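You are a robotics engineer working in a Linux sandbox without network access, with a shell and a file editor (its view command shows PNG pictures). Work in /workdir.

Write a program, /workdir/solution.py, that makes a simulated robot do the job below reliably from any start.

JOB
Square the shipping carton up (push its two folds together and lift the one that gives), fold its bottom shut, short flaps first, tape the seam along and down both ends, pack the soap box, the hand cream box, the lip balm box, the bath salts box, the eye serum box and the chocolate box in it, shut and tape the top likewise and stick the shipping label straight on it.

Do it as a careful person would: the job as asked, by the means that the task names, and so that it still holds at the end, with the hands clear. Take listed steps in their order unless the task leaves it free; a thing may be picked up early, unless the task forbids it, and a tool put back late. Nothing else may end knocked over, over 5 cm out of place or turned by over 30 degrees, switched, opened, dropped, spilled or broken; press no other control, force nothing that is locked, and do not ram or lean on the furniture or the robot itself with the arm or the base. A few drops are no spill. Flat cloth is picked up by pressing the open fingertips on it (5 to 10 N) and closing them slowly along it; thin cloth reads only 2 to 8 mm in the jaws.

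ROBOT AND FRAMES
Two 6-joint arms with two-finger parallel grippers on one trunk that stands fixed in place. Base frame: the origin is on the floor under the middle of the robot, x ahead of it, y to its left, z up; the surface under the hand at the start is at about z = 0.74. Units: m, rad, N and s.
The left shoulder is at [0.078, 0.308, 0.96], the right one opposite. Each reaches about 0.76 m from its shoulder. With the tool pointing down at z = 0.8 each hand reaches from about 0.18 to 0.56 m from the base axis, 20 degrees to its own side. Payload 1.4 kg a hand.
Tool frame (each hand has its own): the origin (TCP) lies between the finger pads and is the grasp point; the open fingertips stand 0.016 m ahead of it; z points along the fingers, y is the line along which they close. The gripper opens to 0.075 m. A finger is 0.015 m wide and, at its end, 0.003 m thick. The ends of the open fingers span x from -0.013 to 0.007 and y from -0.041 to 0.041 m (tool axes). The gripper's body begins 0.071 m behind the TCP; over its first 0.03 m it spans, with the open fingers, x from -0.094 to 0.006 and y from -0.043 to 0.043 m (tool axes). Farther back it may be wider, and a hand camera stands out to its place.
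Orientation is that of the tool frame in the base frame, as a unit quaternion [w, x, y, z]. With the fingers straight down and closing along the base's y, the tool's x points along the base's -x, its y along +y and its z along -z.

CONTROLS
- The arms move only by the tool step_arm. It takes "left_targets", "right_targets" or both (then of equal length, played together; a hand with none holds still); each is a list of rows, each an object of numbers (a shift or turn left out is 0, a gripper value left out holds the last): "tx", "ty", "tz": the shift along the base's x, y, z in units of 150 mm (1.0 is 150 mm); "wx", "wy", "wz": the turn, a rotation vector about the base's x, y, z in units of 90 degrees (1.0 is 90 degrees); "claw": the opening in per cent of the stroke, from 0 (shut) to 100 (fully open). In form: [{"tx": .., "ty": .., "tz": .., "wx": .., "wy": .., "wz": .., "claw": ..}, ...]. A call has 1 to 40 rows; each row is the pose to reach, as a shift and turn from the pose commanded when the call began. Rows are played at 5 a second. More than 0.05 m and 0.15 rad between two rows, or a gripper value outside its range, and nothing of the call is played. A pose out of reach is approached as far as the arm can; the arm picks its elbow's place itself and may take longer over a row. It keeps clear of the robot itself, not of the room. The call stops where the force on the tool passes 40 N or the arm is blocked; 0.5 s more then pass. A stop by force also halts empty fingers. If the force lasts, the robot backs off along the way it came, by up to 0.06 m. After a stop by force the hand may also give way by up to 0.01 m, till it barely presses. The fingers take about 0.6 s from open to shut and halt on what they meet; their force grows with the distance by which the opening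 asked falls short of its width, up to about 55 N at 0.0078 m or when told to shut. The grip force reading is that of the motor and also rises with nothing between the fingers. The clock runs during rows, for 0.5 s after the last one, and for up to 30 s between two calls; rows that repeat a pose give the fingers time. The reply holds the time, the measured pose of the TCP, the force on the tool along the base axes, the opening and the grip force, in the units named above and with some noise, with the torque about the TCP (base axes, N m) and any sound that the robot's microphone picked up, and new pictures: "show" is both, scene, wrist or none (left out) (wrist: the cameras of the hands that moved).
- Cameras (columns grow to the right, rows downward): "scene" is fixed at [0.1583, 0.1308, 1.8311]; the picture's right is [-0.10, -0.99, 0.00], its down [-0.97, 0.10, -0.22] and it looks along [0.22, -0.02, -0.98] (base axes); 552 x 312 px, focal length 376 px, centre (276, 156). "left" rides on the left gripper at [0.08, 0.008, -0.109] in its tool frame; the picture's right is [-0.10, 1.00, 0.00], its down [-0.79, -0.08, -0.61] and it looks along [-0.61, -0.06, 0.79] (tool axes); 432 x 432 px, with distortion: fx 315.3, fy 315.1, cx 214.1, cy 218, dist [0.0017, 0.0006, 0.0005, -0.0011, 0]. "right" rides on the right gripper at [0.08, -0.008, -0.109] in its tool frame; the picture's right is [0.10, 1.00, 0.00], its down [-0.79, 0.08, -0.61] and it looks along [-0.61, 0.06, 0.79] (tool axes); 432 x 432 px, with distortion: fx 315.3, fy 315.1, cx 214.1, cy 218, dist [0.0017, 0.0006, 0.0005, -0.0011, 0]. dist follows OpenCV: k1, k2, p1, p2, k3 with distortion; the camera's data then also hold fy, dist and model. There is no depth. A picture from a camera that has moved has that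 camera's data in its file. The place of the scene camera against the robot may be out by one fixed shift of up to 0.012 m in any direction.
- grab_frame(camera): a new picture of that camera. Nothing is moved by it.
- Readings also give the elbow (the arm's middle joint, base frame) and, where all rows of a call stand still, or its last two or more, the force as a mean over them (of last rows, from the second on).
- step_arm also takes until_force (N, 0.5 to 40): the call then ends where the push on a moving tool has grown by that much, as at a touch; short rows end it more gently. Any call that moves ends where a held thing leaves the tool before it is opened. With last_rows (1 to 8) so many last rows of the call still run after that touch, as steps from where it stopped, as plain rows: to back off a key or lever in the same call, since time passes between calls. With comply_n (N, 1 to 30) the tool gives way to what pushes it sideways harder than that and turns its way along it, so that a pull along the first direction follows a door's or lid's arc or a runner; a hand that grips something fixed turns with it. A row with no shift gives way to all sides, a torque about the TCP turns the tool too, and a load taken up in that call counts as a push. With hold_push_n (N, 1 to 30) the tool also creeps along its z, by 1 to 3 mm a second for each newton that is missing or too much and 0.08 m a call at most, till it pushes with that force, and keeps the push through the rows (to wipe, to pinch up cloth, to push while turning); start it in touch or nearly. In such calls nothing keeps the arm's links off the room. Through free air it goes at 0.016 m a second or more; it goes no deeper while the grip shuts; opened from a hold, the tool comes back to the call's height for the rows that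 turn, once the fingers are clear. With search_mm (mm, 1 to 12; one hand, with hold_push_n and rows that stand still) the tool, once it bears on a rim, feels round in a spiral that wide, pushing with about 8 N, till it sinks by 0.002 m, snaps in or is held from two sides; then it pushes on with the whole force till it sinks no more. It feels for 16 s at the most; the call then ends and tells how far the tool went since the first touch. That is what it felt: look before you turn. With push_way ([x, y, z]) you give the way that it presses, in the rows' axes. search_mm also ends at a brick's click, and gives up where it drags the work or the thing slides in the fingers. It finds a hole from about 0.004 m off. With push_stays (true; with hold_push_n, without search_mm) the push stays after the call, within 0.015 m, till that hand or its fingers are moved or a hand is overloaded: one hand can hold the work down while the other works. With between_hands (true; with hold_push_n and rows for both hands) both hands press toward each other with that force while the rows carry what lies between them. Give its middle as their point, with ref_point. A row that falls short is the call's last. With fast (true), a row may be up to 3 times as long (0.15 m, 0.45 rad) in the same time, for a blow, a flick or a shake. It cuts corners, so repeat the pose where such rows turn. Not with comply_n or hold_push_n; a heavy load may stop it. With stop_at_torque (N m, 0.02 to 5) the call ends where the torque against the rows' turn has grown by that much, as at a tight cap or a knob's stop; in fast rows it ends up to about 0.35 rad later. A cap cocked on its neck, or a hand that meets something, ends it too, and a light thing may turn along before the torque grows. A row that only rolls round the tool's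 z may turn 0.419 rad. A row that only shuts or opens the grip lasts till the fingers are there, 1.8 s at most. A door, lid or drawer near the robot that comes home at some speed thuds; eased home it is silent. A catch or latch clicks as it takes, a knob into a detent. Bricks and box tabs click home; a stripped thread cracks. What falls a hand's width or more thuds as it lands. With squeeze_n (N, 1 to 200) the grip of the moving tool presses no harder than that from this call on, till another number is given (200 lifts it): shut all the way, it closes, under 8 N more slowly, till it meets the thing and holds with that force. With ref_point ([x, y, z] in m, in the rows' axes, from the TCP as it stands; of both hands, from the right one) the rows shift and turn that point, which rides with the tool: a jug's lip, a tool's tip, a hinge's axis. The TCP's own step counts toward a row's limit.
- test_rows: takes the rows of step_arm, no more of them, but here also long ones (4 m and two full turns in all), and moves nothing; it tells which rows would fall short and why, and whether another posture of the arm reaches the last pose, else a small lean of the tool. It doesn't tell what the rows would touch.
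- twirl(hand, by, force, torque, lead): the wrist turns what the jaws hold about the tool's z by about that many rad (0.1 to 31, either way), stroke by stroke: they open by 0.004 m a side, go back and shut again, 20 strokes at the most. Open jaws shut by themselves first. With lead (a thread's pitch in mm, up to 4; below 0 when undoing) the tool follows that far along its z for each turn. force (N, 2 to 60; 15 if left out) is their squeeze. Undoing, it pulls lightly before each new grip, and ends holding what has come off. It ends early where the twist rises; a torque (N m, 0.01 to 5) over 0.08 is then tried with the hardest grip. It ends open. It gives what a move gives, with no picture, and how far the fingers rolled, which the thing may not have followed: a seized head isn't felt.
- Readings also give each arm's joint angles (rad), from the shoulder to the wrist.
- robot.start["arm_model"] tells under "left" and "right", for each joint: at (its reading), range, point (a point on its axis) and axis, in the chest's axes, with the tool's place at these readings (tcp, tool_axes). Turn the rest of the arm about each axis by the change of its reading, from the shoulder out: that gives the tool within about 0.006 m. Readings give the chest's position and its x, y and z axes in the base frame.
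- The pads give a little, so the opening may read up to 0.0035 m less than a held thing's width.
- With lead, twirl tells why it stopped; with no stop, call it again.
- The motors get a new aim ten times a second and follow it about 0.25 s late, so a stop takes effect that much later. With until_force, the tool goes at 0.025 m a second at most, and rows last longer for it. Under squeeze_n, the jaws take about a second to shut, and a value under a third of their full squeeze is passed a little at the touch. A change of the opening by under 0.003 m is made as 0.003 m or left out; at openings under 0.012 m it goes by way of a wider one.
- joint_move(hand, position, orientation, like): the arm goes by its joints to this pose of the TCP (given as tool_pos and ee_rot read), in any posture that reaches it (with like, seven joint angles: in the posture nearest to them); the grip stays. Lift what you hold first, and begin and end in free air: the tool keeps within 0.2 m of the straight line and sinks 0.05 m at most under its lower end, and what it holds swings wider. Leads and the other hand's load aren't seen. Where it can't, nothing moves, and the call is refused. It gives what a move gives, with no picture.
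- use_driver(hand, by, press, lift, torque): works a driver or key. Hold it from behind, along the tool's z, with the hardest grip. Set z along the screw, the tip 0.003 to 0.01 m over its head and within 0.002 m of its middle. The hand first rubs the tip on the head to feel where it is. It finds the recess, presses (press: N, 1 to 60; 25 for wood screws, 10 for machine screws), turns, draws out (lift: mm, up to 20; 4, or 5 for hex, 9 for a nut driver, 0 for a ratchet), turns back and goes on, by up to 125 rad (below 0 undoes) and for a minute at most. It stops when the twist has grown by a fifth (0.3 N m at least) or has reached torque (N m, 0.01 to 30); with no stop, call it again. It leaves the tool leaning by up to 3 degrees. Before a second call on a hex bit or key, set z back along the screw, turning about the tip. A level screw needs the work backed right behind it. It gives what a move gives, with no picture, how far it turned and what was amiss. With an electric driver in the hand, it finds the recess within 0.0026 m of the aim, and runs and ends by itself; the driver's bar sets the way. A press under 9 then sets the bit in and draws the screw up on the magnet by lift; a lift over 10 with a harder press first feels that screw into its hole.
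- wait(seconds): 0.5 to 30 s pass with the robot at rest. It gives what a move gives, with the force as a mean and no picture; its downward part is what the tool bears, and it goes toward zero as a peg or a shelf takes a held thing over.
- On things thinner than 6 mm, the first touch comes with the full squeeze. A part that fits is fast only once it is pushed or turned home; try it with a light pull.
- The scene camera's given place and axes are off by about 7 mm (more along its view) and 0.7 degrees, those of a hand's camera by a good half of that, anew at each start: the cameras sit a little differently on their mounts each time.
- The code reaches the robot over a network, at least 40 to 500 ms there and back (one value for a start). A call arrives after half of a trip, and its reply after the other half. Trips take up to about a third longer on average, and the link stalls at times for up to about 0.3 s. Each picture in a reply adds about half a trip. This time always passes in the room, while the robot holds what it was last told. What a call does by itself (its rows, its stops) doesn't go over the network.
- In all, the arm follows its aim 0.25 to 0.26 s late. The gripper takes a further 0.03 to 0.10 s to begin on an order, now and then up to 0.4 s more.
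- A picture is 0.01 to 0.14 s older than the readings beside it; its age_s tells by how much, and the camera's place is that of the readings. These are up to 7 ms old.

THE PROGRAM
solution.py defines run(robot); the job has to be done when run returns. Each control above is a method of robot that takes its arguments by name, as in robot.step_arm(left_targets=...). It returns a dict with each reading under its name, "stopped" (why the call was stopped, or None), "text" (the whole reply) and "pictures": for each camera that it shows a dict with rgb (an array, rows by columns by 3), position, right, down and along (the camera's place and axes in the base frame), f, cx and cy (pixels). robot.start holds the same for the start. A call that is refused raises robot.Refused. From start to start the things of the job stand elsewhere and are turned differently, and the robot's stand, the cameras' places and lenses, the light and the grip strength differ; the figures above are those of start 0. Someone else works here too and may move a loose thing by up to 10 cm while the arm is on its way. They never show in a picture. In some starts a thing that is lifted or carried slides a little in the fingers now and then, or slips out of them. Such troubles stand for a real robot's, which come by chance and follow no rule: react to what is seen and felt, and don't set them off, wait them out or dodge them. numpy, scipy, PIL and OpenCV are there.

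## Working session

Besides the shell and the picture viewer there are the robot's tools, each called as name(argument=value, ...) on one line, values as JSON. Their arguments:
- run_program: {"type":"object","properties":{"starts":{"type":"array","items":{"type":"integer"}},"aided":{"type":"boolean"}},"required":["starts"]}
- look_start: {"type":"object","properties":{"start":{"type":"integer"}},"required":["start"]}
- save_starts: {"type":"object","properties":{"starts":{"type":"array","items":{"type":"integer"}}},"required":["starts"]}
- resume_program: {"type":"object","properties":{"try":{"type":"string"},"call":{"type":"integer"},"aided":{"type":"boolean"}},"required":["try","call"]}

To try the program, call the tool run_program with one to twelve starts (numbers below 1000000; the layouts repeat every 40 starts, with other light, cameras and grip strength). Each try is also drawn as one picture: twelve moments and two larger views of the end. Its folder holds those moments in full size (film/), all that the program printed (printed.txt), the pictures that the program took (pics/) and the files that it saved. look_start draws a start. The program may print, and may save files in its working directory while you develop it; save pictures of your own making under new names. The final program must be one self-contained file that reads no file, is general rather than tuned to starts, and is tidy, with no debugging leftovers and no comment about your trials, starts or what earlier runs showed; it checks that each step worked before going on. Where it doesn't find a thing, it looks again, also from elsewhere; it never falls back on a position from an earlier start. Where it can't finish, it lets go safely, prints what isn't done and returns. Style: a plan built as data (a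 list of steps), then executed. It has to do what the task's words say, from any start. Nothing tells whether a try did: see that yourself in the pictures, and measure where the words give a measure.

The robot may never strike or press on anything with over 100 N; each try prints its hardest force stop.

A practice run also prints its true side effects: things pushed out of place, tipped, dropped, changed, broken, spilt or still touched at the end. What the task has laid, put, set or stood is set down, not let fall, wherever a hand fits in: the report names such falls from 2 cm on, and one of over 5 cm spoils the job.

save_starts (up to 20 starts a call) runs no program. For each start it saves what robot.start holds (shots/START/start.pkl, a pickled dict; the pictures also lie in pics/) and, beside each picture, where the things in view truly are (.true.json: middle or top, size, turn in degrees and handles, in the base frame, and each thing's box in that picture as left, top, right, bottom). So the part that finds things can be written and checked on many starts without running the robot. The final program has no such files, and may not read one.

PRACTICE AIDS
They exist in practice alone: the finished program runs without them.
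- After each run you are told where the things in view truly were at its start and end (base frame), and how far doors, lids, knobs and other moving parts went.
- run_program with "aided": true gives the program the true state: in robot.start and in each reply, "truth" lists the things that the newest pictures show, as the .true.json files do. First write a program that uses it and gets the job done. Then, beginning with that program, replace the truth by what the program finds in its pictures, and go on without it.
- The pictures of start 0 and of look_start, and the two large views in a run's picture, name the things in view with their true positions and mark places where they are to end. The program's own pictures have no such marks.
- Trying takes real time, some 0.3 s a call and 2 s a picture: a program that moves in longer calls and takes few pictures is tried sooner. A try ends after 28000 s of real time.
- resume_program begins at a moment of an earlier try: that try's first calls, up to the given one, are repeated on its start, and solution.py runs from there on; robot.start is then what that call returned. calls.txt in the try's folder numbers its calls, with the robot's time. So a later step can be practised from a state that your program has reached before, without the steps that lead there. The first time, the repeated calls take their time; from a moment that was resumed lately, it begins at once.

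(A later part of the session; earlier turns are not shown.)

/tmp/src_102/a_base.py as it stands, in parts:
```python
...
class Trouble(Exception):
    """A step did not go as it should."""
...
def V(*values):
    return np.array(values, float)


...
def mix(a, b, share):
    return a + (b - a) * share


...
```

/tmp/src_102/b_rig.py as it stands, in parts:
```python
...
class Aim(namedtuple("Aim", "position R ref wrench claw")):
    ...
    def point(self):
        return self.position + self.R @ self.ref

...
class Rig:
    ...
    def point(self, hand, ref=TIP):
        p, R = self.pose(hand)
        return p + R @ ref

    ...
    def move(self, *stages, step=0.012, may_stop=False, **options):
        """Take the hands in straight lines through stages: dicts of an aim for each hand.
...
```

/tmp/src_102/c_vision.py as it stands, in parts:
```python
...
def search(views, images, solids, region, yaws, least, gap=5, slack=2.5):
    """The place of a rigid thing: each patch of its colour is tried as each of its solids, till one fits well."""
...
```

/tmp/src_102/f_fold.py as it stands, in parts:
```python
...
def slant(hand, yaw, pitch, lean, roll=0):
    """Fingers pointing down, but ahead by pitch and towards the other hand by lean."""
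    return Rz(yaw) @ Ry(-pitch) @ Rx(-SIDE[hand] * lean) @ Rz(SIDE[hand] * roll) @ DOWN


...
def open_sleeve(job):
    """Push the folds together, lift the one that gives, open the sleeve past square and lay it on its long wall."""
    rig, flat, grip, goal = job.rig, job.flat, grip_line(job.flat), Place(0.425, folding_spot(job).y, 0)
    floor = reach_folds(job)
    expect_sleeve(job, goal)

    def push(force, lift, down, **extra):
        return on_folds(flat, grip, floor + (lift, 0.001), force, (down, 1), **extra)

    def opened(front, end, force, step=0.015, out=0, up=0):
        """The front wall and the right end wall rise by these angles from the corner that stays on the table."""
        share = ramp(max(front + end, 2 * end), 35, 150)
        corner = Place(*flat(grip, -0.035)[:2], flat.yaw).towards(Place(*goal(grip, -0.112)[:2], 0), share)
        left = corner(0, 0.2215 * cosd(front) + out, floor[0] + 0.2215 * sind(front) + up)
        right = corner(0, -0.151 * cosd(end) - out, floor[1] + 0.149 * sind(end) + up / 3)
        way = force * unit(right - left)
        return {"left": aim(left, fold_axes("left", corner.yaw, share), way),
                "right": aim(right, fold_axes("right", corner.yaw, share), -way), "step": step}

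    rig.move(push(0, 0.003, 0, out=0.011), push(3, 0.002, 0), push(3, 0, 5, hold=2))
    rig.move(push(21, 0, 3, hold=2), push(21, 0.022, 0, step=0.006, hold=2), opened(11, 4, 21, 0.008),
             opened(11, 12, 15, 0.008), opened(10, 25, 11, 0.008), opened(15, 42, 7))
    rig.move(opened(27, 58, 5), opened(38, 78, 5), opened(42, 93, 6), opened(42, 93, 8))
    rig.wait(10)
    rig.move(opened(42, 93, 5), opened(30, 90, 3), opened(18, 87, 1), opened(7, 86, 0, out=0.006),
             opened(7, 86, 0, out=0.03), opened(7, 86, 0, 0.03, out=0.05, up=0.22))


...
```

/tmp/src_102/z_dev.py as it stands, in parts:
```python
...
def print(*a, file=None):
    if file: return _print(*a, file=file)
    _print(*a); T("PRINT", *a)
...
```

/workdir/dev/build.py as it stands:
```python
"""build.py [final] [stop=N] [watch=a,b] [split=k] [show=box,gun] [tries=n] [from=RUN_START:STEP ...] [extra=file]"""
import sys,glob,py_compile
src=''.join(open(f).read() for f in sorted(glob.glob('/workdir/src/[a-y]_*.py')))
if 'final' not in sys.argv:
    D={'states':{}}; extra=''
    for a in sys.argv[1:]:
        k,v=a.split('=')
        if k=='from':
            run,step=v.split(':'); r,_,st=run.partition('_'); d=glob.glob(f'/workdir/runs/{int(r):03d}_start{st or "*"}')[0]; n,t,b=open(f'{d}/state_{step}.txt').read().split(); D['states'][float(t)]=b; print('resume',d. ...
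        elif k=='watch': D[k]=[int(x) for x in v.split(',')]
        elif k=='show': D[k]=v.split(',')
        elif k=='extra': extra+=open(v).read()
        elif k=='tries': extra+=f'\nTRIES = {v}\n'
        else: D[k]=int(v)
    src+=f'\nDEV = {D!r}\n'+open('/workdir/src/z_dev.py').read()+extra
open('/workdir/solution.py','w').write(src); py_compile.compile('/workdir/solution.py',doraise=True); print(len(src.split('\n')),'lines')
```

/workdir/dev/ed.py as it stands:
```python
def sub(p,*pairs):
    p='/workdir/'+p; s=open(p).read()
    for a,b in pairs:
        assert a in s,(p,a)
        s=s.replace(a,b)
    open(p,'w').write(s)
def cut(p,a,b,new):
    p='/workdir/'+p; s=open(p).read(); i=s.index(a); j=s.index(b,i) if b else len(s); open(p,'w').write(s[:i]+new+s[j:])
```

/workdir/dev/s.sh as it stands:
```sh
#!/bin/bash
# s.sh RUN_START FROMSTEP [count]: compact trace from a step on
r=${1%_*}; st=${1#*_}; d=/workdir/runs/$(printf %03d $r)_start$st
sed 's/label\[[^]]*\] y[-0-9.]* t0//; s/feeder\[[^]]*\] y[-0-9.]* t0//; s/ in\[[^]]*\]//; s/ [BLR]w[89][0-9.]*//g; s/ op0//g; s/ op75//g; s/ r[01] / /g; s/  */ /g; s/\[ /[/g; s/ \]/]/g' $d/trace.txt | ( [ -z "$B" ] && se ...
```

```bash
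cd /workdir && cat src/g_tape.py; for r in runs/102_*; do echo $r $(grep "GRASP right" $r/trace.txt | sed 's/  */ /g; s/\[ /[/g' | python3 -c "
import sys,re,numpy as np
A=np.array([[float(x) for x in (m[1]+' '+m[2]).split()] for m in (re.search(r'true \[([^]]*)\] seen \[([^]]*)\]',l) for l in sys.stdin) if m])
if len(A): D=A[:,3:]-A[:,:3]; print(len(A),'true',A[:,:3].mean(0).round(),'seen-true',D.mean(0).round(),'sd',D.std(0).round())"); done
```

```text
# ---------------------------------------------------------------- the tape gun

# The gun can be picked up where it lies only in the first grasp, and can tape only in the second.
FORWARD = Grasp(Ry(-10) @ DOWN, V(-0.072, -0.018, 0), GUN_LEVEL)
REVERSED = Grasp(Ry(-10) @ Rz(180) @ DOWN, V(-0.06, -0.018, 0), GUN_LEVEL)
GRIP_GIVE = 0.0008
WRIST_OVER_BUTT = disc(-0.132, -0.018, 0.075, 0)


def gun_axes(yaw, pitch):
    """The gun stands on edge and points along the seam, up by pitch."""
    return Rz(yaw) @ Rx(pitch) @ np.array([(0, 1, 0), (0, 0, -1), (-1, 0, 0)]).T


def gun_ready(job):
    return job.held["right"].aim(V(0.46, job.carton.place.y - 0.27, 0.95), gun_axes(10, -85), ROLLER)


def holds_gun(rig):
    return 0.016 < rig.opening("right") < 0.028


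def gun_room(job, place, grasp):
    """How well the gun at this place can be taken with this grasp: 1 is amply, below 0 not at all."""
    walls, parts = block((-0.08, -0.115, 0), (0.08, 0.115, 0)), [place.carry(part) for part in (GUN_ROLL, GUN_NOSE, GUN_HANDLE)]
    xs = np.vstack(parts)[:, 0]
    rooms = [(xs.min() - 0.255) / 0.05, (0.605 - xs.max()) / 0.04, job.rig.arms["right"].margin(grasp.lying(place)) / 0.2]
    if min(rooms) > 0:
        rooms += [gap(part, job.label.carry(FEEDER)) / 0.025 for part in parts]
        rooms += [gap(part, carton.carry(walls)) / room for part in parts + [place.carry(WRIST_OVER_BUTT)]
                  for carton, room in ((job.spot, 0.04), (job.carton.place, 0.025))]
    return min(*rooms, 1)


def parking_place(job):
    """Where the gun can lie so that both grasps reach it, clear of the label and the carton."""
    def merit(place):
        return (min(gun_room(job, place, REVERSED), job.rig.arms["right"].margin(FORWARD.lying(place)) / 0.3)
                - place.distance(job.gun))

    best = Place(0.43, job.gun.y - 0.02, -50)
    for steps, counts in (((0.02, 0.02, 10), (5, 8, 4)), ((0.007, 0.007, 4), (2, 2, 2))):
        best = max((Place(*(best[:3] + V(*steps) * k)) for k in itertools.product(*(range(-n, n + 1) for n in counts))), key=merit)
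    return best


def look_at_gun(job):
    """Find the gun anew: where it was last, or else anywhere on its side of the table."""
    def sees_gun(views):
        fit = find_gun(views, GUN_REGION)
        if found(fit, 50):
            job.gun = Place(*fit.x[:2], wrap(fit.x[2]))
            return True
        return False

    for _ in range(3):
        old, views = job.gun, []
        target = old(-0.035, 0, GUN_LEVEL)
        if not (any(sees_gun(views := views + look(job.rig, right=(target + V(*eye), target)))
                    for eye in ((-0.15, 0, 0.3), (-0.2, -0.08, 0.36)))
                or any(sees_gun(views["right"]) for views in survey(job, ["right"]))):
            break
        if job.gun.distance(old) < 0.04:
            return
    raise Trouble("the tape gun is not to be seen")


def pick_gun(job, grasp):
    rig, target = job.rig, grasp.lying(job.gun)
    rig.swing(right=backed(target, 0.13, 0.06))
    rig.move({"right": backed(target, 0.04), "step": 0.025}, {"right": target})
    rig.settle(right=target)
    rig.grip("right", 0)
    if not holds_gun(rig):
        rig.grip("right", 0.06)
        raise Trouble("the gun's handle is not between the fingers")
    job.held["right"], job.gun_home = grasp, job.gun_home or job.gun
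    rig.go("right", *(grasp.lying(job.gun, up, GUN_WEIGHT) for up in (0.005, 0.04)))


def lay_gun(job, place):
    rig, grasp = job.rig, job.held["right"]
    rig.move({"right": grasp.lying(place, 0.03, GUN_WEIGHT), "step": 0.025},
             {"right": grasp.lying(place, 0.002, GUN_WEIGHT)}, {"right": grasp.lying(place)}, step=0.006)
    if not holds_gun(rig):
        raise Trouble("the gun slipped out")
    rig.grip("right", 0.06)
    job.gun = place
    del job.held["right"]
    rig.go("right", backed(grasp.lying(place), 0.13), step=0.025)


def move_gun(job, place):
    """Carry the lying gun over to this place."""
    margin = job.rig.arms["right"].margin
    grasp = max((FORWARD, REVERSED), key=lambda grasp: min(0, *(margin(grasp.lying(at)) for at in (job.gun, place))))
    pick_gun(job, grasp)
    job.rig.go("right", *(grasp.lying(at, 0.1, GUN_WEIGHT) for at in (job.gun, place)), step=0.02)
    lay_gun(job, place)


def lift_gun(job):
    """Take the gun in the grasp for taping; it has to be laid the right way round for that."""
    job.rig.swing(left=job.rig.home("left"))
    look_at_gun(job)
    if gun_room(job, job.gun, REVERSED) < 0:
        job.parking = parking_place(job)
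        move_gun(job, job.parking)
        look_at_gun(job)
    job.parking = job.gun
    pick_gun(job, REVERSED)
    job.rig.go("right", REVERSED.lying(job.gun, 0.26, GUN_WEIGHT), step=0.025)
    job.rig.swing(right=gun_ready(job))


def take_gun(job):
    """Have the gun well seated in the hand: one that has pivoted in the fingers is laid down and taken anew."""
    rig = job.rig
    for _ in range(3):
        fresh = "right" not in job.held
        if fresh:
            lift_gun(job)
        handle = rig.point("right", ZERO)
        view, = look(rig, left=(handle + V(-0.13, 0.32, 0.07), handle, -90))
        if not holds_gun(rig):
            raise Trouble("the gun slipped out")
        slip = slippage(job, "right", REVERSED, GUN_HANDLE - GUN_LEVEL * UP, view, view.showing(GUN_BLUE))
        if fresh if slip is None else (slip < (0.015, 0.012, 8)).all():
            return
        park_gun(job)
    raise Trouble("the gun does not stay put in the fingers")


def park_gun(job):
    if "right" in job.held:
        job.rig.swing(right=gun_ready(job), left=job.rig.home("left"))
        job.rig.swing(right=job.held["right"].lying(job.parking, 0.26, GUN_WEIGHT))
        lay_gun(job, job.parking)


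def gun_is_back(job):
    look_at_gun(job)
    return job.gun.distance(job.gun_home) < 0.02 and abs(wrap(job.gun.yaw - job.gun_home.yaw)) < 12


def restore_gun(job):
    if not gun_is_back(job):
        move_gun(job, job.gun_home)


# ---------------------------------------------------------------- taping

def tape_end(job):
    """Lay a strip up the right end and along the seam, while the left fingers hold flaps and carton down.

    Tape takes only near the seam's middle line and under a firm roller; it is heard as it comes off the roll.
    """
    if "right" not in job.bare:
        return
    take_gun(job)
    rig, place, top = job.rig, job.carton.place, job.hinge + CARD_THICKNESS
    wall, aside = -HALF_LENGTH - CARD_THICKNESS - ROLLER_RADIUS, 0

    def roller(y, z, pitch, along=0, down=0, **extra):
        point, force = place(aside, y + along * GRIP_GIVE, top + z), place.axes @ V(0, along, -down)
        return {"right": job.held["right"].aim(point, gun_axes(place.yaw, pitch), ROLLER, force), **extra}

    def fingers(y, z, force=0, **extra):
        R = slant("left", place.yaw, 0, 35, -90)
        return {"left": aim(place(0, y, top + z), R, place.axes @ V(0, -force / 6, -force), claw=0.048), **extra}

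    def heard(sound, *stages):
        rig.heard = ""
        rig.move(*stages)
        return sound in rig.heard

    rig.swing(**fingers(0.08, 0.075), **roller(wall - 0.05, 0.0, -55))
    rig.move(fingers(0.05, 0.05), fingers(0.05, 0.002, 12), fingers(0.05, 0.002, 24, step=0.02),
             roller(wall - 0.025, -0.058, -40, step=0.02))
    for force, further in ((7, 0), (7.5, 0.009), (7.5, -0.018), (9, 0.009), (10, None)):
        if heard("rip", roller(wall - 0.003, -0.056, -40), roller(wall, -0.055, -40, force),
                 roller(wall, -0.036, -40, force, step=0.008)) or further is None:
            break
        lag = (place(aside) - rig.point("right", rig.aims["right"].ref)) @ place.axes[:, 0]
        aside += lag if abs(lag) > 0.005 and not aside else further
        rig.move(roller(wall - 0.015, -0.04, -40), roller(wall - 0.015, -0.058, -40))
    rig.move(roller(wall, -0.008, -40, force, step=0.008), roller(wall, 0, -44, 1))
    aside /= 2
    rig.move(roller(wall, 0.024, -75), roller(-0.122, 0.033, -104))
    for force, further in ((10.5, 0.008), (12, -0.016), (12, 0.008), (13, None)):
        if heard("rip", roller(-0.093, 0.028, -104, hold=1), roller(-0.09, 0.012, -104), roller(-0.088, 0.012, -104, 1, force),
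                 roller(-0.045, 0.012, -102, 2, force)) or further is None:
            break
        rig.move(roller(-0.045, 0.012, -102), roller(-0.05, 0.028, -104))
        aside += further
    if rig.point("right", rig.aims["right"].ref)[2] < top:
        rig.move(roller(wall - 0.03, -0.02, -90), step=0.03)
        raise Trouble("the roller did not get over the edge")
    expect_flaps(job, (90,) * 4)
    rig.move(fingers(0.06, 0.002), fingers(0.12, 0.01, step=0.03), fingers(0.29, 0.06, step=0.03))
    ends = [roller(0.085, 0.012, -102, 2, force, step=0.015), roller(0.1, 0.015, -95), roller(0.137, 0.014, -80, step=0.015)]
    for stages in (ends, [roller(0.139, -0.008, -75)], [roller(0.139, -0.018, -70)], [roller(0.139, -0.028, -65)]):
        if heard("snap", *stages):
            break
    rig.move(roller(0.148, 0.06, -85), roller(-0.1, 0.08, -90), step=0.03)
    rig.swing(right=gun_ready(job))
    look_at_carton(job)
    if min(job.carton.flaps[2:]) < 80:
        raise Trouble("the tape does not hold the flaps shut")
    job.bare.remove("right")


def tape_shows(job, views, points):
    """For each point on the seam's line, how much deeper the colour is there than on the card beside it."""
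    def colour(view, across):
        return np.mean([view.sample(view.masked(view.saturation), job.carton.place.carry(points + V(x, 0, 0)))
                        for x in (-across, across)], 0)

    return np.fmax.reduce([colour(view, 0.011) / colour(view, 0.05) for view in views])


def is_taped(job):
    """Look at both ends, and note those that lack tape down the wall or on their half of the seam."""
    views, job.bare = {hand: [] for hand in HANDS}, set(HANDS)
    for x, y, z in ((-0.04, 0.29, 0.2), (0.04, 0.27, 0.26), (-0.08, 0.3, 0.14)):
        place = job.carton.place
        gazes = {hand: (place(x, SIDE[hand] * y, job.hinge + z), place(0, SIDE[hand] * 0.06, job.hinge - 0.02), -60) for hand in HANDS}
        for hand, view in zip(HANDS, look(job.rig, **gazes)):
            views[hand].append(view)
        every = views["left"] + views["right"]
        if not sees_carton(job, every):
            continue
        for end in HANDS:
            wall = np.array([(0, SIDE[end] * (HALF_LENGTH + CARD_THICKNESS), job.hinge - z) for z in (0.014, 0.024, 0.034)])
            seam = np.array([(0, SIDE[end] * y, job.hinge + CARD_THICKNESS) for y in np.arange(0, 0.1, 0.015)])
            if np.r_[tape_shows(job, views[end], wall), tape_shows(job, every, seam)].min() > 1.25:
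                job.bare.discard(end)
        if not job.bare:
            return True
    return False


def squeeze_and_slide(job, first, last, half):
    """Slide the carton from first to last between the left fingertip and the gun's butt, each half from its middle."""
    squeeze, friction = (6, 2) if job.hinge == HINGE_BOTTOM_UP else (10, 3.5)

    def pose(share, out=0, force=0, drag=0, up=0, **extra):
        place, ahead, z = first.towards(last, share), first.towards(last, share + 0.1), job.hinge - 0.025 + up
        left, right = (drag * unit(ahead(0, side * half) - place(0, side * half)) - side * force * place.axes[:, 1]
                       for side in (1, -1))
        R = slant("left", place.yaw * (0.6 if place.yaw > 0 else 0.3), 18, 48, 45)
        axes = Ry(-10 - 0.2 * place.yaw) @ Rz(0.25 * place.yaw - 90) @ Ry(-20)
        butt = place(0, -half - out - 0.006 * abs(sind(place.yaw)), z)
        return {"left": aim(place(0, half + out + 0.003, z), R, left, claw=0),
                "right": job.held["right"].aim(butt, axes, BUTT, right), **extra}

    job.rig.swing(**pose(0, 0.055, up=0.07))
    job.rig.move(pose(0, 0.03, step=0.02), pose(0, step=0.012), pose(0, 0, squeeze),
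                 *(pose(k / 6, 0, squeeze, friction, step=0.015) for k in range(1, 7)),
                 pose(1), pose(1, 0.025), pose(1, 0.035, up=0.07), step=0.035)
    job.rig.swing(right=gun_ready(job))


def present_bare_end(job):
    """Bring the carton to the spot with an end that lacks tape to the right; it is squeezed lengthwise and across by turns.

    The soft arms fall short, so each squeeze aims beyond the spot by what the last one missed.
    """
    beyond, onward = job.spot, job.spot._replace(yaw=48)
    for count in range(7):
        place, due = job.carton.place, "right" not in job.bare
        x, y, yaw, _ = np.subtract(place, job.spot)
        if not job.bare or not due and -0.018 - 0.002 * count < x < 0.035 and abs(y) < 0.03 and -8 - count < yaw < 11:
            return
        take_gun(job)
        lengthwise = -62 - 3 * min(count, 4) < place.yaw < (32 if due else 60)
        goal = (onward if due else beyond) if lengthwise else onward._replace(yaw=onward.yaw - 102)
        job.guesses = [job.carton._replace(place=goal), job.carton]
        if lengthwise:
            squeeze_and_slide(job, place, goal, HALF_LENGTH + CARD_THICKNESS)
        else:
            squeeze_and_slide(job, place._replace(yaw=wrap(place.yaw - 90, 180)), onward, HALF_WIDTH + CARD_THICKNESS)
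        look_at_carton(job)
        if not lengthwise and place.yaw > 0 > job.carton.place.yaw:
            job.bare = {other for end, other in zip(HANDS, HANDS[::-1]) if end in job.bare}
        if lengthwise and not due:
            most = V(0.025, 0.025, 10, 0)
            beyond = Place(*(job.spot + np.clip(np.subtract(beyond, job.carton.place), -most, most)))
    raise Trouble("the carton does not come to the spot")


runs/102_start43 18 true [ 60. -19. 10.] seen-true [ 4. 1. -4.] sd [1. 0. 1.]
runs/102_start49 11 true [ 57. -17. 7.] seen-true [ 3. -1. -1.] sd [1. 1. 1.]
runs/102_start51 10 true [ 62. -14. 8.] seen-true [-2. -4. -2.] sd [2. 0. 0.]
runs/102_start54 6 true [ 59. -18. 7.] seen-true [-0. 0. -5.] sd [0. 0. 1.]
runs/102_start56 15 true [ 61. -17. 10.] seen-true [ 0. -1. -6.] sd [1. 0. 1.]
runs/102_start60 10 true [ 57. -18. 12.] seen-true [-2. -0. -4.] sd [1. 0. 1.]
runs/102_start64 9 true [ 62. -17. 11.] seen-true [-1. -1. 0.] sd [1. 1. 1.]
runs/102_start67
runs/102_start76 6 true [ 60. -20. 9.] seen-true [-5. 2. -9.] sd [1. 1. 1.]
runs/102_start77 11 true [ 59. -16. 9.] seen-true [-1. -2. -2.] sd [1. 1. 1.]
runs/102_start80 12 true [ 57. -17. 7.] seen-true [ -1. -1. -10.] sd [1. 0. 1.]
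runs/102_start82 20 true [ 63. -15. 10.] seen-true [-0. -3. -0.] sd [1. 0. 1.]
```

```bash
cd /workdir && dev/s.sh 102_67 3 34; echo; dev/s.sh 102_49 4 30
```

```text
==== 3 bring the flat carton within easy reach
[63] t=112 | l [0.278 0.097 1.017] e[1 -1 2] F[0 -0 -0] | r [0.281 -0.13 1.017] e[1 0 -1] F[-0 1 1] 
[64] left t=112 Bt0 Bw178 Lw2 Rt-0 Rw2
[65] right t=112 Bt0 Bw178 Lw2 Rw2
==== 4 square the carton up
[66] t=117 | l [0.45 0.184 0.85] e[-1 -0 0] F[-2 -0 1] | r [0.366 -0.201 0.853] e[1 1 3] F[-0 1 0] 
[67] t=120 | l [0.452 0.185 0.74] e[1 0 10] F[-1 2 5] | r [0.366 -0.202 0.742] e[1 0 12] F[-4 -1 12] 
[68] t=122 | l [0.445 0.172 0.74] e[-3 -2 -0] r2 F[-0 2 5] | r [0.368 -0.187 0.743] e[0 4 -0] F[-0 -4 0] 
[69] t=128 | l [0.437 0.169 0.788] e[6 14 -10] r3 F[2 11 -2] | r [0.383 -0.187 0.831] e[-8 -18 -10] r5 F[-4 -10 -0] 
[70] t=131 | l [0.436 0.18 0.843] e[26 92 -46] r22 F[1 31 -2] | r [0.435 -0.169 0.847] e[25 -100 -44] r22 F[-1 -30 0] 
[72] t=147 | l [0.41 0.199 0.979] e[-0 6 -9] r2 F[-1 1 -2] | r [0.411 -0.143 0.956] e[1 -5 -8] r2 F[0 -2 -2] 
[73] NOTE ['heard: thud']
[73] t=153 | l [0.284 0.149 1.108] e[1 -1 -0] F[1 -1 0] op74 | r [0.279 -0.081 1.103] e[1 2 -1] F[0 -0 -2] 
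[74] left t=153 C[0.328, 0.137, 0.758] y-106 t9 Bt0.2 Bw164.6 Lt-0 Lw15.4 Rw15.4
[75] right t=153 C[0.328, 0.137, 0.758] y-106 t9 Bt0.2 Bw164.6 Lt-0 Lw15.4 Rw15.4
[76] t=157 | l [0.371 0.184 1.079] e[-1 1 1] F[-3 -0 -1] op74 | r [0.362 -0.111 1.08] e[-1 -0 0] F[-2 -1 -1] 
[77] left t=157 Bt0.2 Bw164.6 Ft1 Lt-0 Lw15.4 Rt0.7 Rw15.4
[78] right t=157 Bt0.2 Bw164.6 Ft1 Lt-0 Lw15.4
PRINT square the carton up: that did not work
==== None withdraw
[80] t=161 | l [0.368 0.202 1.109] e[-1 -0 -5] r7 F[0 0 -1] op74 GIVE8 | r [0.358 -0.127 1.113] e[2 1 -3] r4 F[-3 -2 -3] GIVE4 
[81] t=163 | l [0.182 0.231 1.063] e[-0 -1 1] F[1 0 2] op74 | r [0.181 -0.215 1.075] e[2 3 0] F[-1 -1 -1] 
[82] NOTE ['the right forearm leant on something, up to 10 N']
[82] t=169 | l [0.19 0.212 1.102] e[-0 1 -2] F[1 0 -1] op74 | r [0.165 -0.047 1.091] e[8 -9 2] r2 F[3 -1 0] 
[83] left t=169 C[0.328, 0.137, 0.758] y-106 t9 Bt0.2 Bw164.6 Lw15.4
[84] right t=169 C[0.328, 0.137, 0.758] y-106 t9 Bw164.6 Lw15.4 Rw15.4
[85] NOTE ['the right forearm leant on something, up to 9 N']
[85] t=172 | l [0.25 0.236 1.075] e[-2 1 0] F[-1 -1 -1] op74 | r [0.226 -0.048 1.071] e[-1 -1 -0] F[-0 0 2] 
[86] left t=172 C[0.328, 0.137, 0.758] y-106 t9 Bt0.2 Bw164.6 Lw15.4 Rw15.4
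[87] right t=172 C[0.328, 0.137, 0.758] y-106 t9 Bt0.2 Bw164.6 Lw15.4
[88] NOTE ['left hand out of reach, approached as far as the arm can: row 22 (row 22: joint 4 at its end (1 is at the shoulder); short by 0.002 m and 0.']
[88] t=178 | l [0.175 0.256 1.106] e[18 -32 -9] r145 F[-1 0 1] op74 GIVE108 | r [0.152 -0.086 1.101] e[23 19 -35] r29 F[0 -0 1] out of reach
PRINT withdraw: the move was stopped: out of reach
==== 3 bring the flat carton within easy reach

==== 4 square the carton up
[54] t=108 | l [0.53 0.269 0.85] e[-0 -1 0] F[-2 -1 -0] | r [0.411 -0.105 0.853] e[0 2 3] F[-3 -2 -1] 
[55] t=111 | l [0.532 0.27 0.741] e[1 0 11] F[-4 -1 3] | r [0.413 -0.108 0.739] e[2 -1 9] F[-2 -1 6] 
[56] t=113 | l [0.526 0.259 0.741] e[-1 -1 -0] F[2 4 4] | r [0.417 -0.094 0.741] e[3 2 1] F[-2 -3 -0] 
[57] t=119 | l [0.474 0.219 0.798] e[-3 -2 -1] r2 F[3 6 -1] | r [0.429 -0.085 0.848] e[10 15 10] r4 F[-1 -4 3] 
[58] t=122 | l [0.408 0.12 0.887] e[-2 -5 -2] F[-2 6 -2] | r [0.408 -0.025 0.902] e[-2 7 14] r3 F[-4 -7 2] 
[60] t=138 | l [0.409 0.23 0.984] e[-1 0 -4] F[-1 -1 -1] | r [0.409 -0.1 0.957] e[-1 0 -4] F[0 -0 -2] 
[61] t=145 | l [0.287 0.185 1.113] e[0 -1 1] F[1 1 -1] | r [0.277 -0.046 1.1] e[1 2 -2] F[-1 -2 -1] 
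[62] left t=145 C[0.431, 0.069, 0.742] y-90 t0 Bt0 Bw108.7 Lw71.3 Rw71.3
[63] right t=145 C[0.431, 0.069, 0.742] y-90 t0 Bt0 Bw108.7 Lw71.3 Rw71.3
PRINT square the carton up: that did not work
==== None withdraw
[65] t=149 | l [0.268 0.192 1.146] e[1 0 -1] F[0 0 -1] | r [0.256 -0.055 1.128] e[2 1 -3] F[-0 -2 -2] 
[66] t=152 | l [0.183 0.23 1.061] e[2 -0 0] F[1 0 -0] | r [0.182 -0.226 1.065] e[2 0 -0] F[0 0 2] 
[67] t=155 | l [0.287 0.163 1.108] e[-1 1 -2] F[-0 0 0] | r [0.282 -0.074 1.102] e[1 -3 -1] F[0 -0 -1] 
[68] left t=155 C[0.431, 0.069, 0.742] y-90 t0 Bt0 Bw108.7 Lw71.3 Rw71.3
[69] right t=155 C[0.431, 0.069, 0.742] y-90 t0 Bt0 Bw108.7 Lw71.3 Rw71.3
==== 3 bring the flat carton within easy reach
==== 4 square the carton up
[70] t=162 | l [0.428 0.225 0.966] e[-1 -1 -0] F[-1 -1 -0] | r [0.431 -0.124 0.974] e[-1 0 -1] F[-2 -0 -1] 
[71] t=167 | l [0.428 0.184 0.75] e[-0 -2 4] r2 F[0 3 -1] | r [0.422 0.024 0.856] e[-9 -1 -1] r2 F[-2 -5 2] 
[73] t=183 | l [0.425 0.236 0.962] e[-3 0 -4] F[-2 -1 -1] | r [0.431 -0.09 0.979] e[-0 1 -5] F[-2 -0 -1] 
[74] t=189 | l [0.293 0.184 1.111] e[1 -1 -1] F[2 -0 1] | r [0.282 -0.045 1.101] e[1 2 -1] F[1 -1 0] 
[75] left t=189 C[0.429, 0.051, 0.742] y-91 t0 Bt-0.7
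[76] right t=189 C[0.429, 0.051, 0.742] y-91 t0 Bt-0.7
==== 5 stand it bottom up
[77] t=195 | l [0.286 0.094 0.934] e[1 -0 0] F[0 -1 1] | r [0.183 -0.225 1.066] e[2 1 0] F[0 0 -0] 
[78] t=196 | l [0.329 0.056 0.908] e[-1 -0 1] F[-2 1 -1] 
[79] t=198 | l [0.334 0.052 0.936] e[4 -4 13] r3 F[0 -1 1] op3 
[80] t=203 | l [0.493 0.094 0.976] e[2 -0 8] F[2 -0 6] op3 
```

```bash
cd /workdir && cat > /tmp/a.py <<'E'
import glob,re,numpy as np
np.set_printoptions(suppress=True,linewidth=200)
def vec(s): return np.array([float(x) for x in s.split()])
for d in sorted(glob.glob('/workdir/runs/09[0-9]_*')+glob.glob('/workdir/runs/1*')):
    try: L=open(d+'/trace.txt').read().split('\n')
    except: continue
    for i,l in enumerate(L):
        if l.startswith('====') and 'square the' in l:
            rows=[]
            for m in L[i+1:]:
                if m.startswith('===='): break
                k=re.findall(r'[lr] \[([^]]*)\] e\[([^]]*)\] r\d+ F\[([^]]*)\]',m)
                if len(k)==2: rows.append([[vec(x) for x in h] for h in k])
            j=next((j for j,r in enumerate(rows) if r[0][0][2]>0.775 and j>1 and rows[j-1][0][0][2]<0.75 and rows[j-1][1][0][2]<0.75),None)
            if j is None or j+1>=len(rows): continue
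            D=lambda r: np.linalg.norm(r[0][0]-r[1][0])*1000
            a=rows[j-1]; w=a[0][0]-a[1][0]
            print(d[14:].replace('start',''),'yaw %.0f x %.2f'%(-np.degrees(np.arctan2(w[0],w[1])),(a[0][0][0]+a[1][0][0])/2),'z',round(1000*a[0][0][2]-740),round(1000*a[1][0][2]-740),'Fz',rows[j-2][0][2][2],rows[j-2][1][2][2],'d %.0f %.0f %.0f'%(D(a),D(rows[j]),D(rows[j+1])),'e',rows[j][0][1],rows[j][1][1])
E
python3 /tmp/a.py | sed 's/\. / /g; s/\.\]/]/g; s/  */ /g'
```

```text
093_40 yaw 15 x 0.36 z 0 -1 Fz 7.0 6.0 d 369 319 153 e [-1 1 -0] [ 1 12 5]
093_42 yaw -25 x 0.38 z 1 -2 Fz 4.0 6.0 d 366 320 154 e [-6 -1 -4] [-4 9 5]
093_47 yaw 10 x 0.48 z 2 2 Fz 8.0 5.0 d 372 318 158 e [ 3 -1 -1] [ 8 11 8]
093_61 yaw 1 x 0.47 z 1 1 Fz 5.0 6.0 d 371 319 157 e [9 1 2] [ 7 11 5]
093_70 yaw 1 x 0.47 z 3 1 Fz 6.0 5.0 d 369 315 155 e [ 1 1 -3] [ 7 16 9]
097_53 yaw 0 x 0.47 z 0 0 Fz 5.0 8.0 d 368 314 155 e [ 3 -1 -1] [ 9 15 8]
097_84 yaw -31 x 0.42 z 7 3 Fz 5.0 8.0 d 367 257 110 e [-17 -31 12] [17 37 23]
097_84 yaw -25 x 0.48 z 3 3 Fz 3.0 4.0 d 369 361 145 e [ 4 14 -9] [ -8 -16 -13]
097_99 yaw 1 x 0.37 z -3 2 Fz 6.0 10.0 d 366 321 152 e [-0 2 -1] [-4 11 -0]
098_41 yaw 10 x 0.37 z -4 -2 Fz 7.0 5.0 d 367 320 152 e [2 1 2] [-4 9 -1]
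098_45 yaw 5 x 0.51 z 1 -2 Fz 5.0 3.0 d 366 311 154 e [ 2 -3 -1] [12 17 10]
098_46 yaw 9 x 0.53 z 1 -1 Fz 6.0 4.0 d 366 311 156 e [ 2 -5 1] [ 9 16 10]
098_48 yaw 7 x 0.46 z 1 1 Fz 4.0 3.0 d 366 311 152 e [ 3 -2 1] [ 8 17 8]
098_52 yaw 15 x 0.48 z 1 -1 Fz 5.0 3.0 d 368 311 155 e [ 2 -2 -2] [ 4 18 9]
098_55 yaw 4 x 0.46 z 0 0 Fz 6.0 6.0 d 369 313 154 e [ 3 -11 4] [11 5 6]
098_57 yaw 6 x 0.49 z 0 0 Fz 5.0 4.0 d 369 311 155 e [ 4 -12 7] [12 7 8]
098_63 yaw 1 x 0.46 z 0 -1 Fz 4.0 4.0 d 366 316 153 e [ 2 -8 5] [10 6 5]
098_66 yaw -27 x 0.39 z 1 -1 Fz 2.0 6.0 d 367 358 261 e [ 6 10 -7] [-18 -14 -13]
098_66 yaw 76 x 0.50 z 2 5 Fz 16.0 2.0 d 366 241 113 e [ 37 -20 31] [-39 25 -12]
100_66 yaw -27 x 0.40 z 1 -1 Fz 2.0 7.0 d 367 314 282 e [-4 -2 -1] [-1 14 5]
101_58 yaw -6 x 0.48 z -1 1 Fz 3.0 5.0 d 368 316 156 e [ 0 -1 -0] [ 6 13 8]
101_66 yaw -16 x 0.40 z 3 3 Fz 4.0 8.0 d 365 359 151 e [ 6 14 -9] [-11 -14 -11]
101_84 yaw -28 x 0.44 z 2 4 Fz 4.0 7.0 d 367 304 154 e [-3 -6 3] [ 8 18 15]
102_43 yaw 7 x 0.38 z 1 -1 Fz 9.0 7.0 d 368 321 155 e [0 2 1] [-5 8 2]
102_49 yaw -17 x 0.47 z 1 1 Fz 3.0 6.0 d 369 311 146 e [-3 -2 -1] [10 15 10]
102_51 yaw 0 x 0.38 z -1 0 Fz 6.0 8.0 d 365 320 153 e [-1 2 -2] [-3 11 1]
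102_54 yaw -17 x 0.40 z 0 2 Fz 5.0 6.0 d 366 315 151 e [-4 -2 0] [ 2 12 7]
102_56 yaw 10 x 0.42 z -2 0 Fz 4.0 2.0 d 366 316 150 e [-2 0 0] [ 3 14 3]
102_60 yaw 17 x 0.36 z -3 -4 Fz 5.0 4.0 d 367 322 153 e [-2 0 2] [-4 7 -0]
102_64 yaw -15 x 0.38 z -1 0 Fz 3.0 9.0 d 369 323 156 e [-4 2 -2] [0 9 4]
102_67 yaw -12 x 0.41 z 0 3 Fz 5.0 12.0 d 367 363 349 e [ 6 14 -10] [ -8 -18 -10]
102_76 yaw -10 x 0.37 z 0 1 Fz 5.0 6.0 d 366 359 148 e [ 6 14 -8] [ -9 -16 -13]
102_77 yaw -27 x 0.39 z 1 -2 Fz 3.0 6.0 d 369 315 155 e [-7 -3 -2] [-2 11 9]
102_80 yaw 12 x 0.38 z -1 -2 Fz 8.0 4.0 d 365 316 149 e [ 0 -0 2] [ 0 12 3]
102_82 yaw -10 x 0.38 z -1 1 Fz 7.0 12.0 d 367 319 153 e [-1 1 -2] [-1 12 6]
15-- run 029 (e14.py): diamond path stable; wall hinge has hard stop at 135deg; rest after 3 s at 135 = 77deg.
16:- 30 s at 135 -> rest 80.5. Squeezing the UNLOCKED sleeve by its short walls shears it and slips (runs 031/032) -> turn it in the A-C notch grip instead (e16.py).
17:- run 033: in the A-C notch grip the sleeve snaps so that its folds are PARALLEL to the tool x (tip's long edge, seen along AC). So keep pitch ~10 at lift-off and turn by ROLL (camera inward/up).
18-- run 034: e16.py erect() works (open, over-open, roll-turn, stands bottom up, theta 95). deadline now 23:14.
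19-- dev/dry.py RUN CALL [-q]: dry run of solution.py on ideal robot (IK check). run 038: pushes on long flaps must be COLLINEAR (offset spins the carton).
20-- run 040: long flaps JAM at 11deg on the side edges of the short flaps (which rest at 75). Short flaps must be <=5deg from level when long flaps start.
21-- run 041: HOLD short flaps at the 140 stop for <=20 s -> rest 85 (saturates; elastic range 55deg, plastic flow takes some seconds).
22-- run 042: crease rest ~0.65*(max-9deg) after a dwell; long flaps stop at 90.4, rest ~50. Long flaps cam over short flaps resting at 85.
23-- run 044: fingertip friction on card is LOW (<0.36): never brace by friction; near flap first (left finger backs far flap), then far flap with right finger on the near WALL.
--
```

```bash
cd /workdir && cat > /tmp/e.py <<'E'
exec(open('/workdir/dev/ed.py').read())
sub('src/f_fold.py',("""    rig.move(opened(27, 58, 5), opened(38, 78, 5),""","""    if np.linalg.norm(rig.point("left") - rig.point("right")) > 0.345:
        rig.move(opened(10, 25, 11), opened(5, 4, 11), push(7, 0.002, 0), push(0, 0.003, 0, out=0.008))
        job.carton, job.guesses = None, []
        raise Trouble("the carton does not give")
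    rig.move(opened(27, 58, 5), opened(38, 78, 5),"""))
E
python3 /tmp/e.py
cat > /tmp/x1.py <<'E'
def fold_axes(hand, yaw, risen=0):
    pitch, lean = mix(V(15, 35) if hand == "left" else V(20, -3), V(10, 45), risen)
    return slant(hand, yaw, pitch, lean)
E
python3 dev/build.py from=102_67:4 stop=5 tries=1 extra=/tmp/x1.py
```

```text
resume 102_start67 call 65
2292 lines
```

resume_program(try="102_start67", call=65, aided=true)

```text
start 67: the program ran to its end; ended at 153 s after 10 calls; force stops 0; side effects: none; picture: runs/103_start67/film.png
truly, at the start (base frame, m): shipping carton middle [0.437, 0.056, 0.742], turned -103.0 degrees; soap box middle [0.321, 0.267, 0.754], turned -62.0 degrees; shipping carton inside top [0.396, 0.065, 0.818], turned -103.0 degrees; hand cream box middle [0.328, 0.382, 0.755], turned -108.0 degrees; lip balm box middle [0.472, 0.254, 0.752], turned -112.0 degrees; bath salts box middle [0.447, 0.403, 0.756], turned -87.0 degrees; eye serum box middle [0.606, 0.206, 0.756], turned -90.0 degrees; chocolate box middle [0.598, 0.384, 0.751], turned -86.0 degrees; shipping label middle [0.383, -0.474, 0.815], turned -86.0 degrees; shipping carton back bottom flap middle [0.319, -0.071, 0.751], turned to 0.0 degrees (shut 90.0, open 0.0); shipping carton front bottom flap middle [0.353, 0.075, 0.742], turned to 0.0 degrees (shut 90.0, open 0.0); shipping carton back wall middle [0.404, -0.09, 0.751], turned to 178.0 degrees (shut 90.0, open 0.0); shipping carton left bottom flap middle [0.365, 0.108, 0.748], turned to 0.0 degrees (shut 90.0, open 0.0); shipping carton left wall middle [0.445, 0.09, 0.748], turned to 2.0 degrees (shut 90.0, open 0.0); shipping carton back top flap middle [0.488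, -0.11, 0.751], turned to 0.0 degrees (shut 90.0, open 0.0); shipping carton front top flap middle [0.521, 0.036, 0.742], turned to 0.0 degrees (shut 90.0, open 0.0)
truly, at the end (base frame, m): shipping carton middle [0.43, 0.018, 0.742], turned -91.0 degrees; soap box middle [0.321, 0.267, 0.754], turned -62.0 degrees; hand cream box middle [0.328, 0.382, 0.755], turned -108.0 degrees; lip balm box middle [0.439, 0.318, 0.752], turned -90.0 degrees; bath salts box middle [0.447, 0.403, 0.756], turned -87.0 degrees; eye serum box middle [0.393, 0.483, 0.756], turned -90.0 degrees; chocolate box middle [0.598, 0.384, 0.751], turned -86.0 degrees; shipping label middle [0.383, -0.474, 0.815], turned -86.0 degrees; shipping carton back bottom flap middle [0.343, 0.025, 0.895], turned to 0.1 degrees (shut 90.0, open 0.0); shipping carton back wall middle [0.43, 0.023, 0.895], turned to 88.1 degrees (shut 90.0, open 0.0); shipping carton right bottom flap middle [0.345, -0.089, 0.819], turned to 0.2 degrees (shut 90.0, open 0.0); shipping carton left bottom flap middle [0.35, 0.134, 0.819], turned to 0.0 degrees (shut 90.0, open 0.0); shipping carton right wall middle [0.427, -0.091, 0.819], turned to 91.9 degrees (shut 90.0, open 0.0); shipping carton left wall middle [0.432, 0.132, 0.819], turned to 91.9 degrees (shut 90.0, open 0.0); shipping carton back top flap middle [0.516, 0.021, 0.895], turned to 0.0 degrees (shut 90.0, open 0.0); shipping carton right top flap middle [0.51, -0.093, 0.819], turned to -0.0 degrees (shut 90.0, open 0.0)
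truly, parts that move: shipping carton back bottom flap turns from 90 (shut) to 0 (open) degrees: 0 at the start, 0 to 0.1 on the way, 0.1 at the end; shipping carton front bottom flap turns from 90 (shut) to 0 (open) degrees: 0 at the start, 0 to 0 on the way, 0 at the end; shipping carton back wall turns from 90 (shut) to 0 (open) degrees: 178 at the start, 45 to 178 on the way, 88.1 at the end; shipping carton left bottom flap turns from 90 (shut) to 0 (open) degrees: 0 at the start, 0 to 0 on the way, 0 at the end; shipping carton left wall turns from 90 (shut) to 0 (open) degrees: 2 at the start, 2 to 135 on the way, 91.9 at the end; shipping carton back top flap turns from 90 (shut) to 0 (open) degrees: 0 at the start, 0 to 0 on the way, 0 at the end; shipping carton front top flap turns from 90 (shut) to 0 (open) degrees: 0 at the start, 0 to 0 on the way, 0 at the end; shipping carton left top flap turns from 90 (shut) to 0 (open) degrees: 0 at the start, 0 to 0 on the way, 0 at the end
stopped 75 153
```

```bash
cd /workdir; dev/s.sh 103_67 4 16
```

```text
==== 4 square the carton up
[66] t=117 | l [0.45 0.184 0.85] e[-0 -0 0] F[-3 0 -1] | r [0.364 -0.202 0.852] e[-1 1 2] F[-2 0 -1] 
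[67] t=120 | l [0.451 0.185 0.74] e[1 0 10] F[-4 1 5] | r [0.366 -0.203 0.742] e[1 -1 12] F[-4 -1 12] 
[68] t=122 | l [0.443 0.17 0.74] e[-5 -4 -0] r2 F[-0 3 5] | r [0.365 -0.19 0.742] e[-3 1 -1] F[-2 -4 0] 
[69] t=128 | l [0.431 0.158 0.795] e[-0 3 -3] F[0 5 -0] | r [0.389 -0.157 0.843] e[-1 11 1] r2 F[-0 -4 2] 
[70] t=131 | l [0.406 0.084 0.886] e[-4 -3 -2] F[-3 7 -3] | r [0.405 -0.067 0.896] e[-5 2 5] r2 F[-1 -9 0] 
[72] t=147 | l [0.409 0.193 0.983] e[-1 0 -5] F[0 -1 -1] | r [0.41 -0.138 0.961] e[-0 -1 -3] F[3 -1 -0] 
[73] t=153 | l [0.283 0.15 1.107] e[1 -1 -1] F[1 1 -1] | r [0.279 -0.082 1.102] e[1 1 -2] F[1 0 -0] 
[74] left t=153 C[0.43, 0.018, 0.742] y-91 t0 Bt0
[75] right t=153 C[0.43, 0.018, 0.742] y-91 t0 Bt0
PRINT stopped 75 153
```

```bash
cd /workdir && grep -nE "^====|TAPE|PRINT" runs/102_start82/trace.txt | sed -n 8,34p | cut -c1-90; B=1 W=170 dev/s.sh 102_82 9 200 | grep -v "left t=\|right t=" | awk '/====/{n++} n<=1' | cut -c1-150 | head -30
```

```text
92:==== 4 square the carton up
106:==== 5 stand it bottom up
118:==== 6 fold the short bottom flaps
130:==== 7 fold the long bottom flaps
148:==== 8 set the carton right
185:==== 9 tape the bottom from one end
217:PRINT tape the bottom from one end: the tape does not hold the flaps shut
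218:==== None withdraw
226:==== 8 set the carton right
240:==== 9 tape the bottom from one end
275:PRINT tape the bottom from one end: the tape does not hold the flaps shut
276:==== None withdraw
284:==== 8 set the carton right
285:==== 9 tape the bottom from one end
317:PRINT tape the bottom from one end: the tape does not hold the flaps shut
318:==== None withdraw
326:==== 8 set the carton right
340:==== 9 tape the bottom from one end
370:==== 10 turn the carton round
423:==== 11 tape the bottom from the other end
449:==== 12 lay the gun down and inspect the bottom tape
459:    TAPE [2.1  2.1  2.11]
460:    TAPE [2.24 2.3  2.42 2.41 2.47 2.4  2.3 ]
461:    TAPE [1.75 1.75 1.75]
462:    TAPE [2.24 2.21 2.27 2.18 2.19 2.11 2.14]
463:==== 13 turn the carton over
478:==== 14 spread the short top flaps
==== 9 tape the bottom from one end
[136] t=345 | l [0.352 -0.073 1.189] e[2 1 -1] F[1 -4 2] 
 GRASP right [3. 1.7 0.8] true [64. -15. 8.] seen [63. -18. 7.]
[138] t=349 | l [0.392 0.121 0.991] e[0 -1 2] F[0 -1 1] op48 | r [0.441 -0.13 0.916] e[0 -1 1] F[-0 -0 -3] op22 
[139] t=353 | l [0.392 0.097 0.909] e[-6 5 -7] r2 F[-1 2 22] op47 | r [0.436 -0.104 0.858] e[-0 1 1] F[-0 -0 -2] op22 
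[140] NOTE ['heard: rip']
[140] t=355 | r [0.432 -0.078 0.875] e[3 -3 -4] F[3 -9 -7] op22 
[141] NOTE ['heard: rip']
[141] t=357 | r [0.43 -0.079 0.914] e[-1 0 -1] F[-0 -2 -5] op22 
[142] t=360 | r [0.429 -0.077 0.948] e[-1 -0 0] F[-1 -1 -4] op22 
[143] t=363 | r [0.413 0.011 0.925] e[-2 10 -1] r2 F[1 -2 4] op22 
[144] t=364 | r [0.418 -0.002 0.946] e[2 4 4] F[-0 -2 -7] op22 
[145] t=368 | r [0.421 0.011 0.924] e[-2 8 -2] r2 F[-0 -3 6] op22 
[146] t=370 | r [0.427 -0.001 0.945] e[2 3 2] F[-1 -2 -6] op22 
[147] t=373 | r [0.406 0.007 0.925] e[-1 8 -1] F[1 -0 8] op22 
[148] t=375 | r [0.411 -0.003 0.945] e[2 4 3] F[-0 -2 -5] op22 
[149] t=379 | r [0.414 0.007 0.925] e[-2 6 -2] F[0 -2 6] op22 
[150] t=382 | l [0.35 0.326 0.974] e[-1 -2 -0] F[-4 -2 -2] op48 
[151] NOTE ['heard: snap']
[151] t=386 | r [0.382 0.186 0.935] e[1 8 6] F[-0 0 -4] op22 
[152] t=389 | r [0.43 -0.052 1] e[4 3 5] F[0 1 -2] op22 
[153] t=391 | r [0.461 -0.226 0.951] e[1 0 1] F[1 -0 -4] op22 
[154] t=395 | l [0.26 0.161 1.105] e[-0 0 0] F[1 1 -2] 
[156] t=398 | l [0.354 0.191 1.078] e[0 0 -0] F[1 0 1] 
PRINT tape the bottom from one end: the tape does not hold the flaps shut
```

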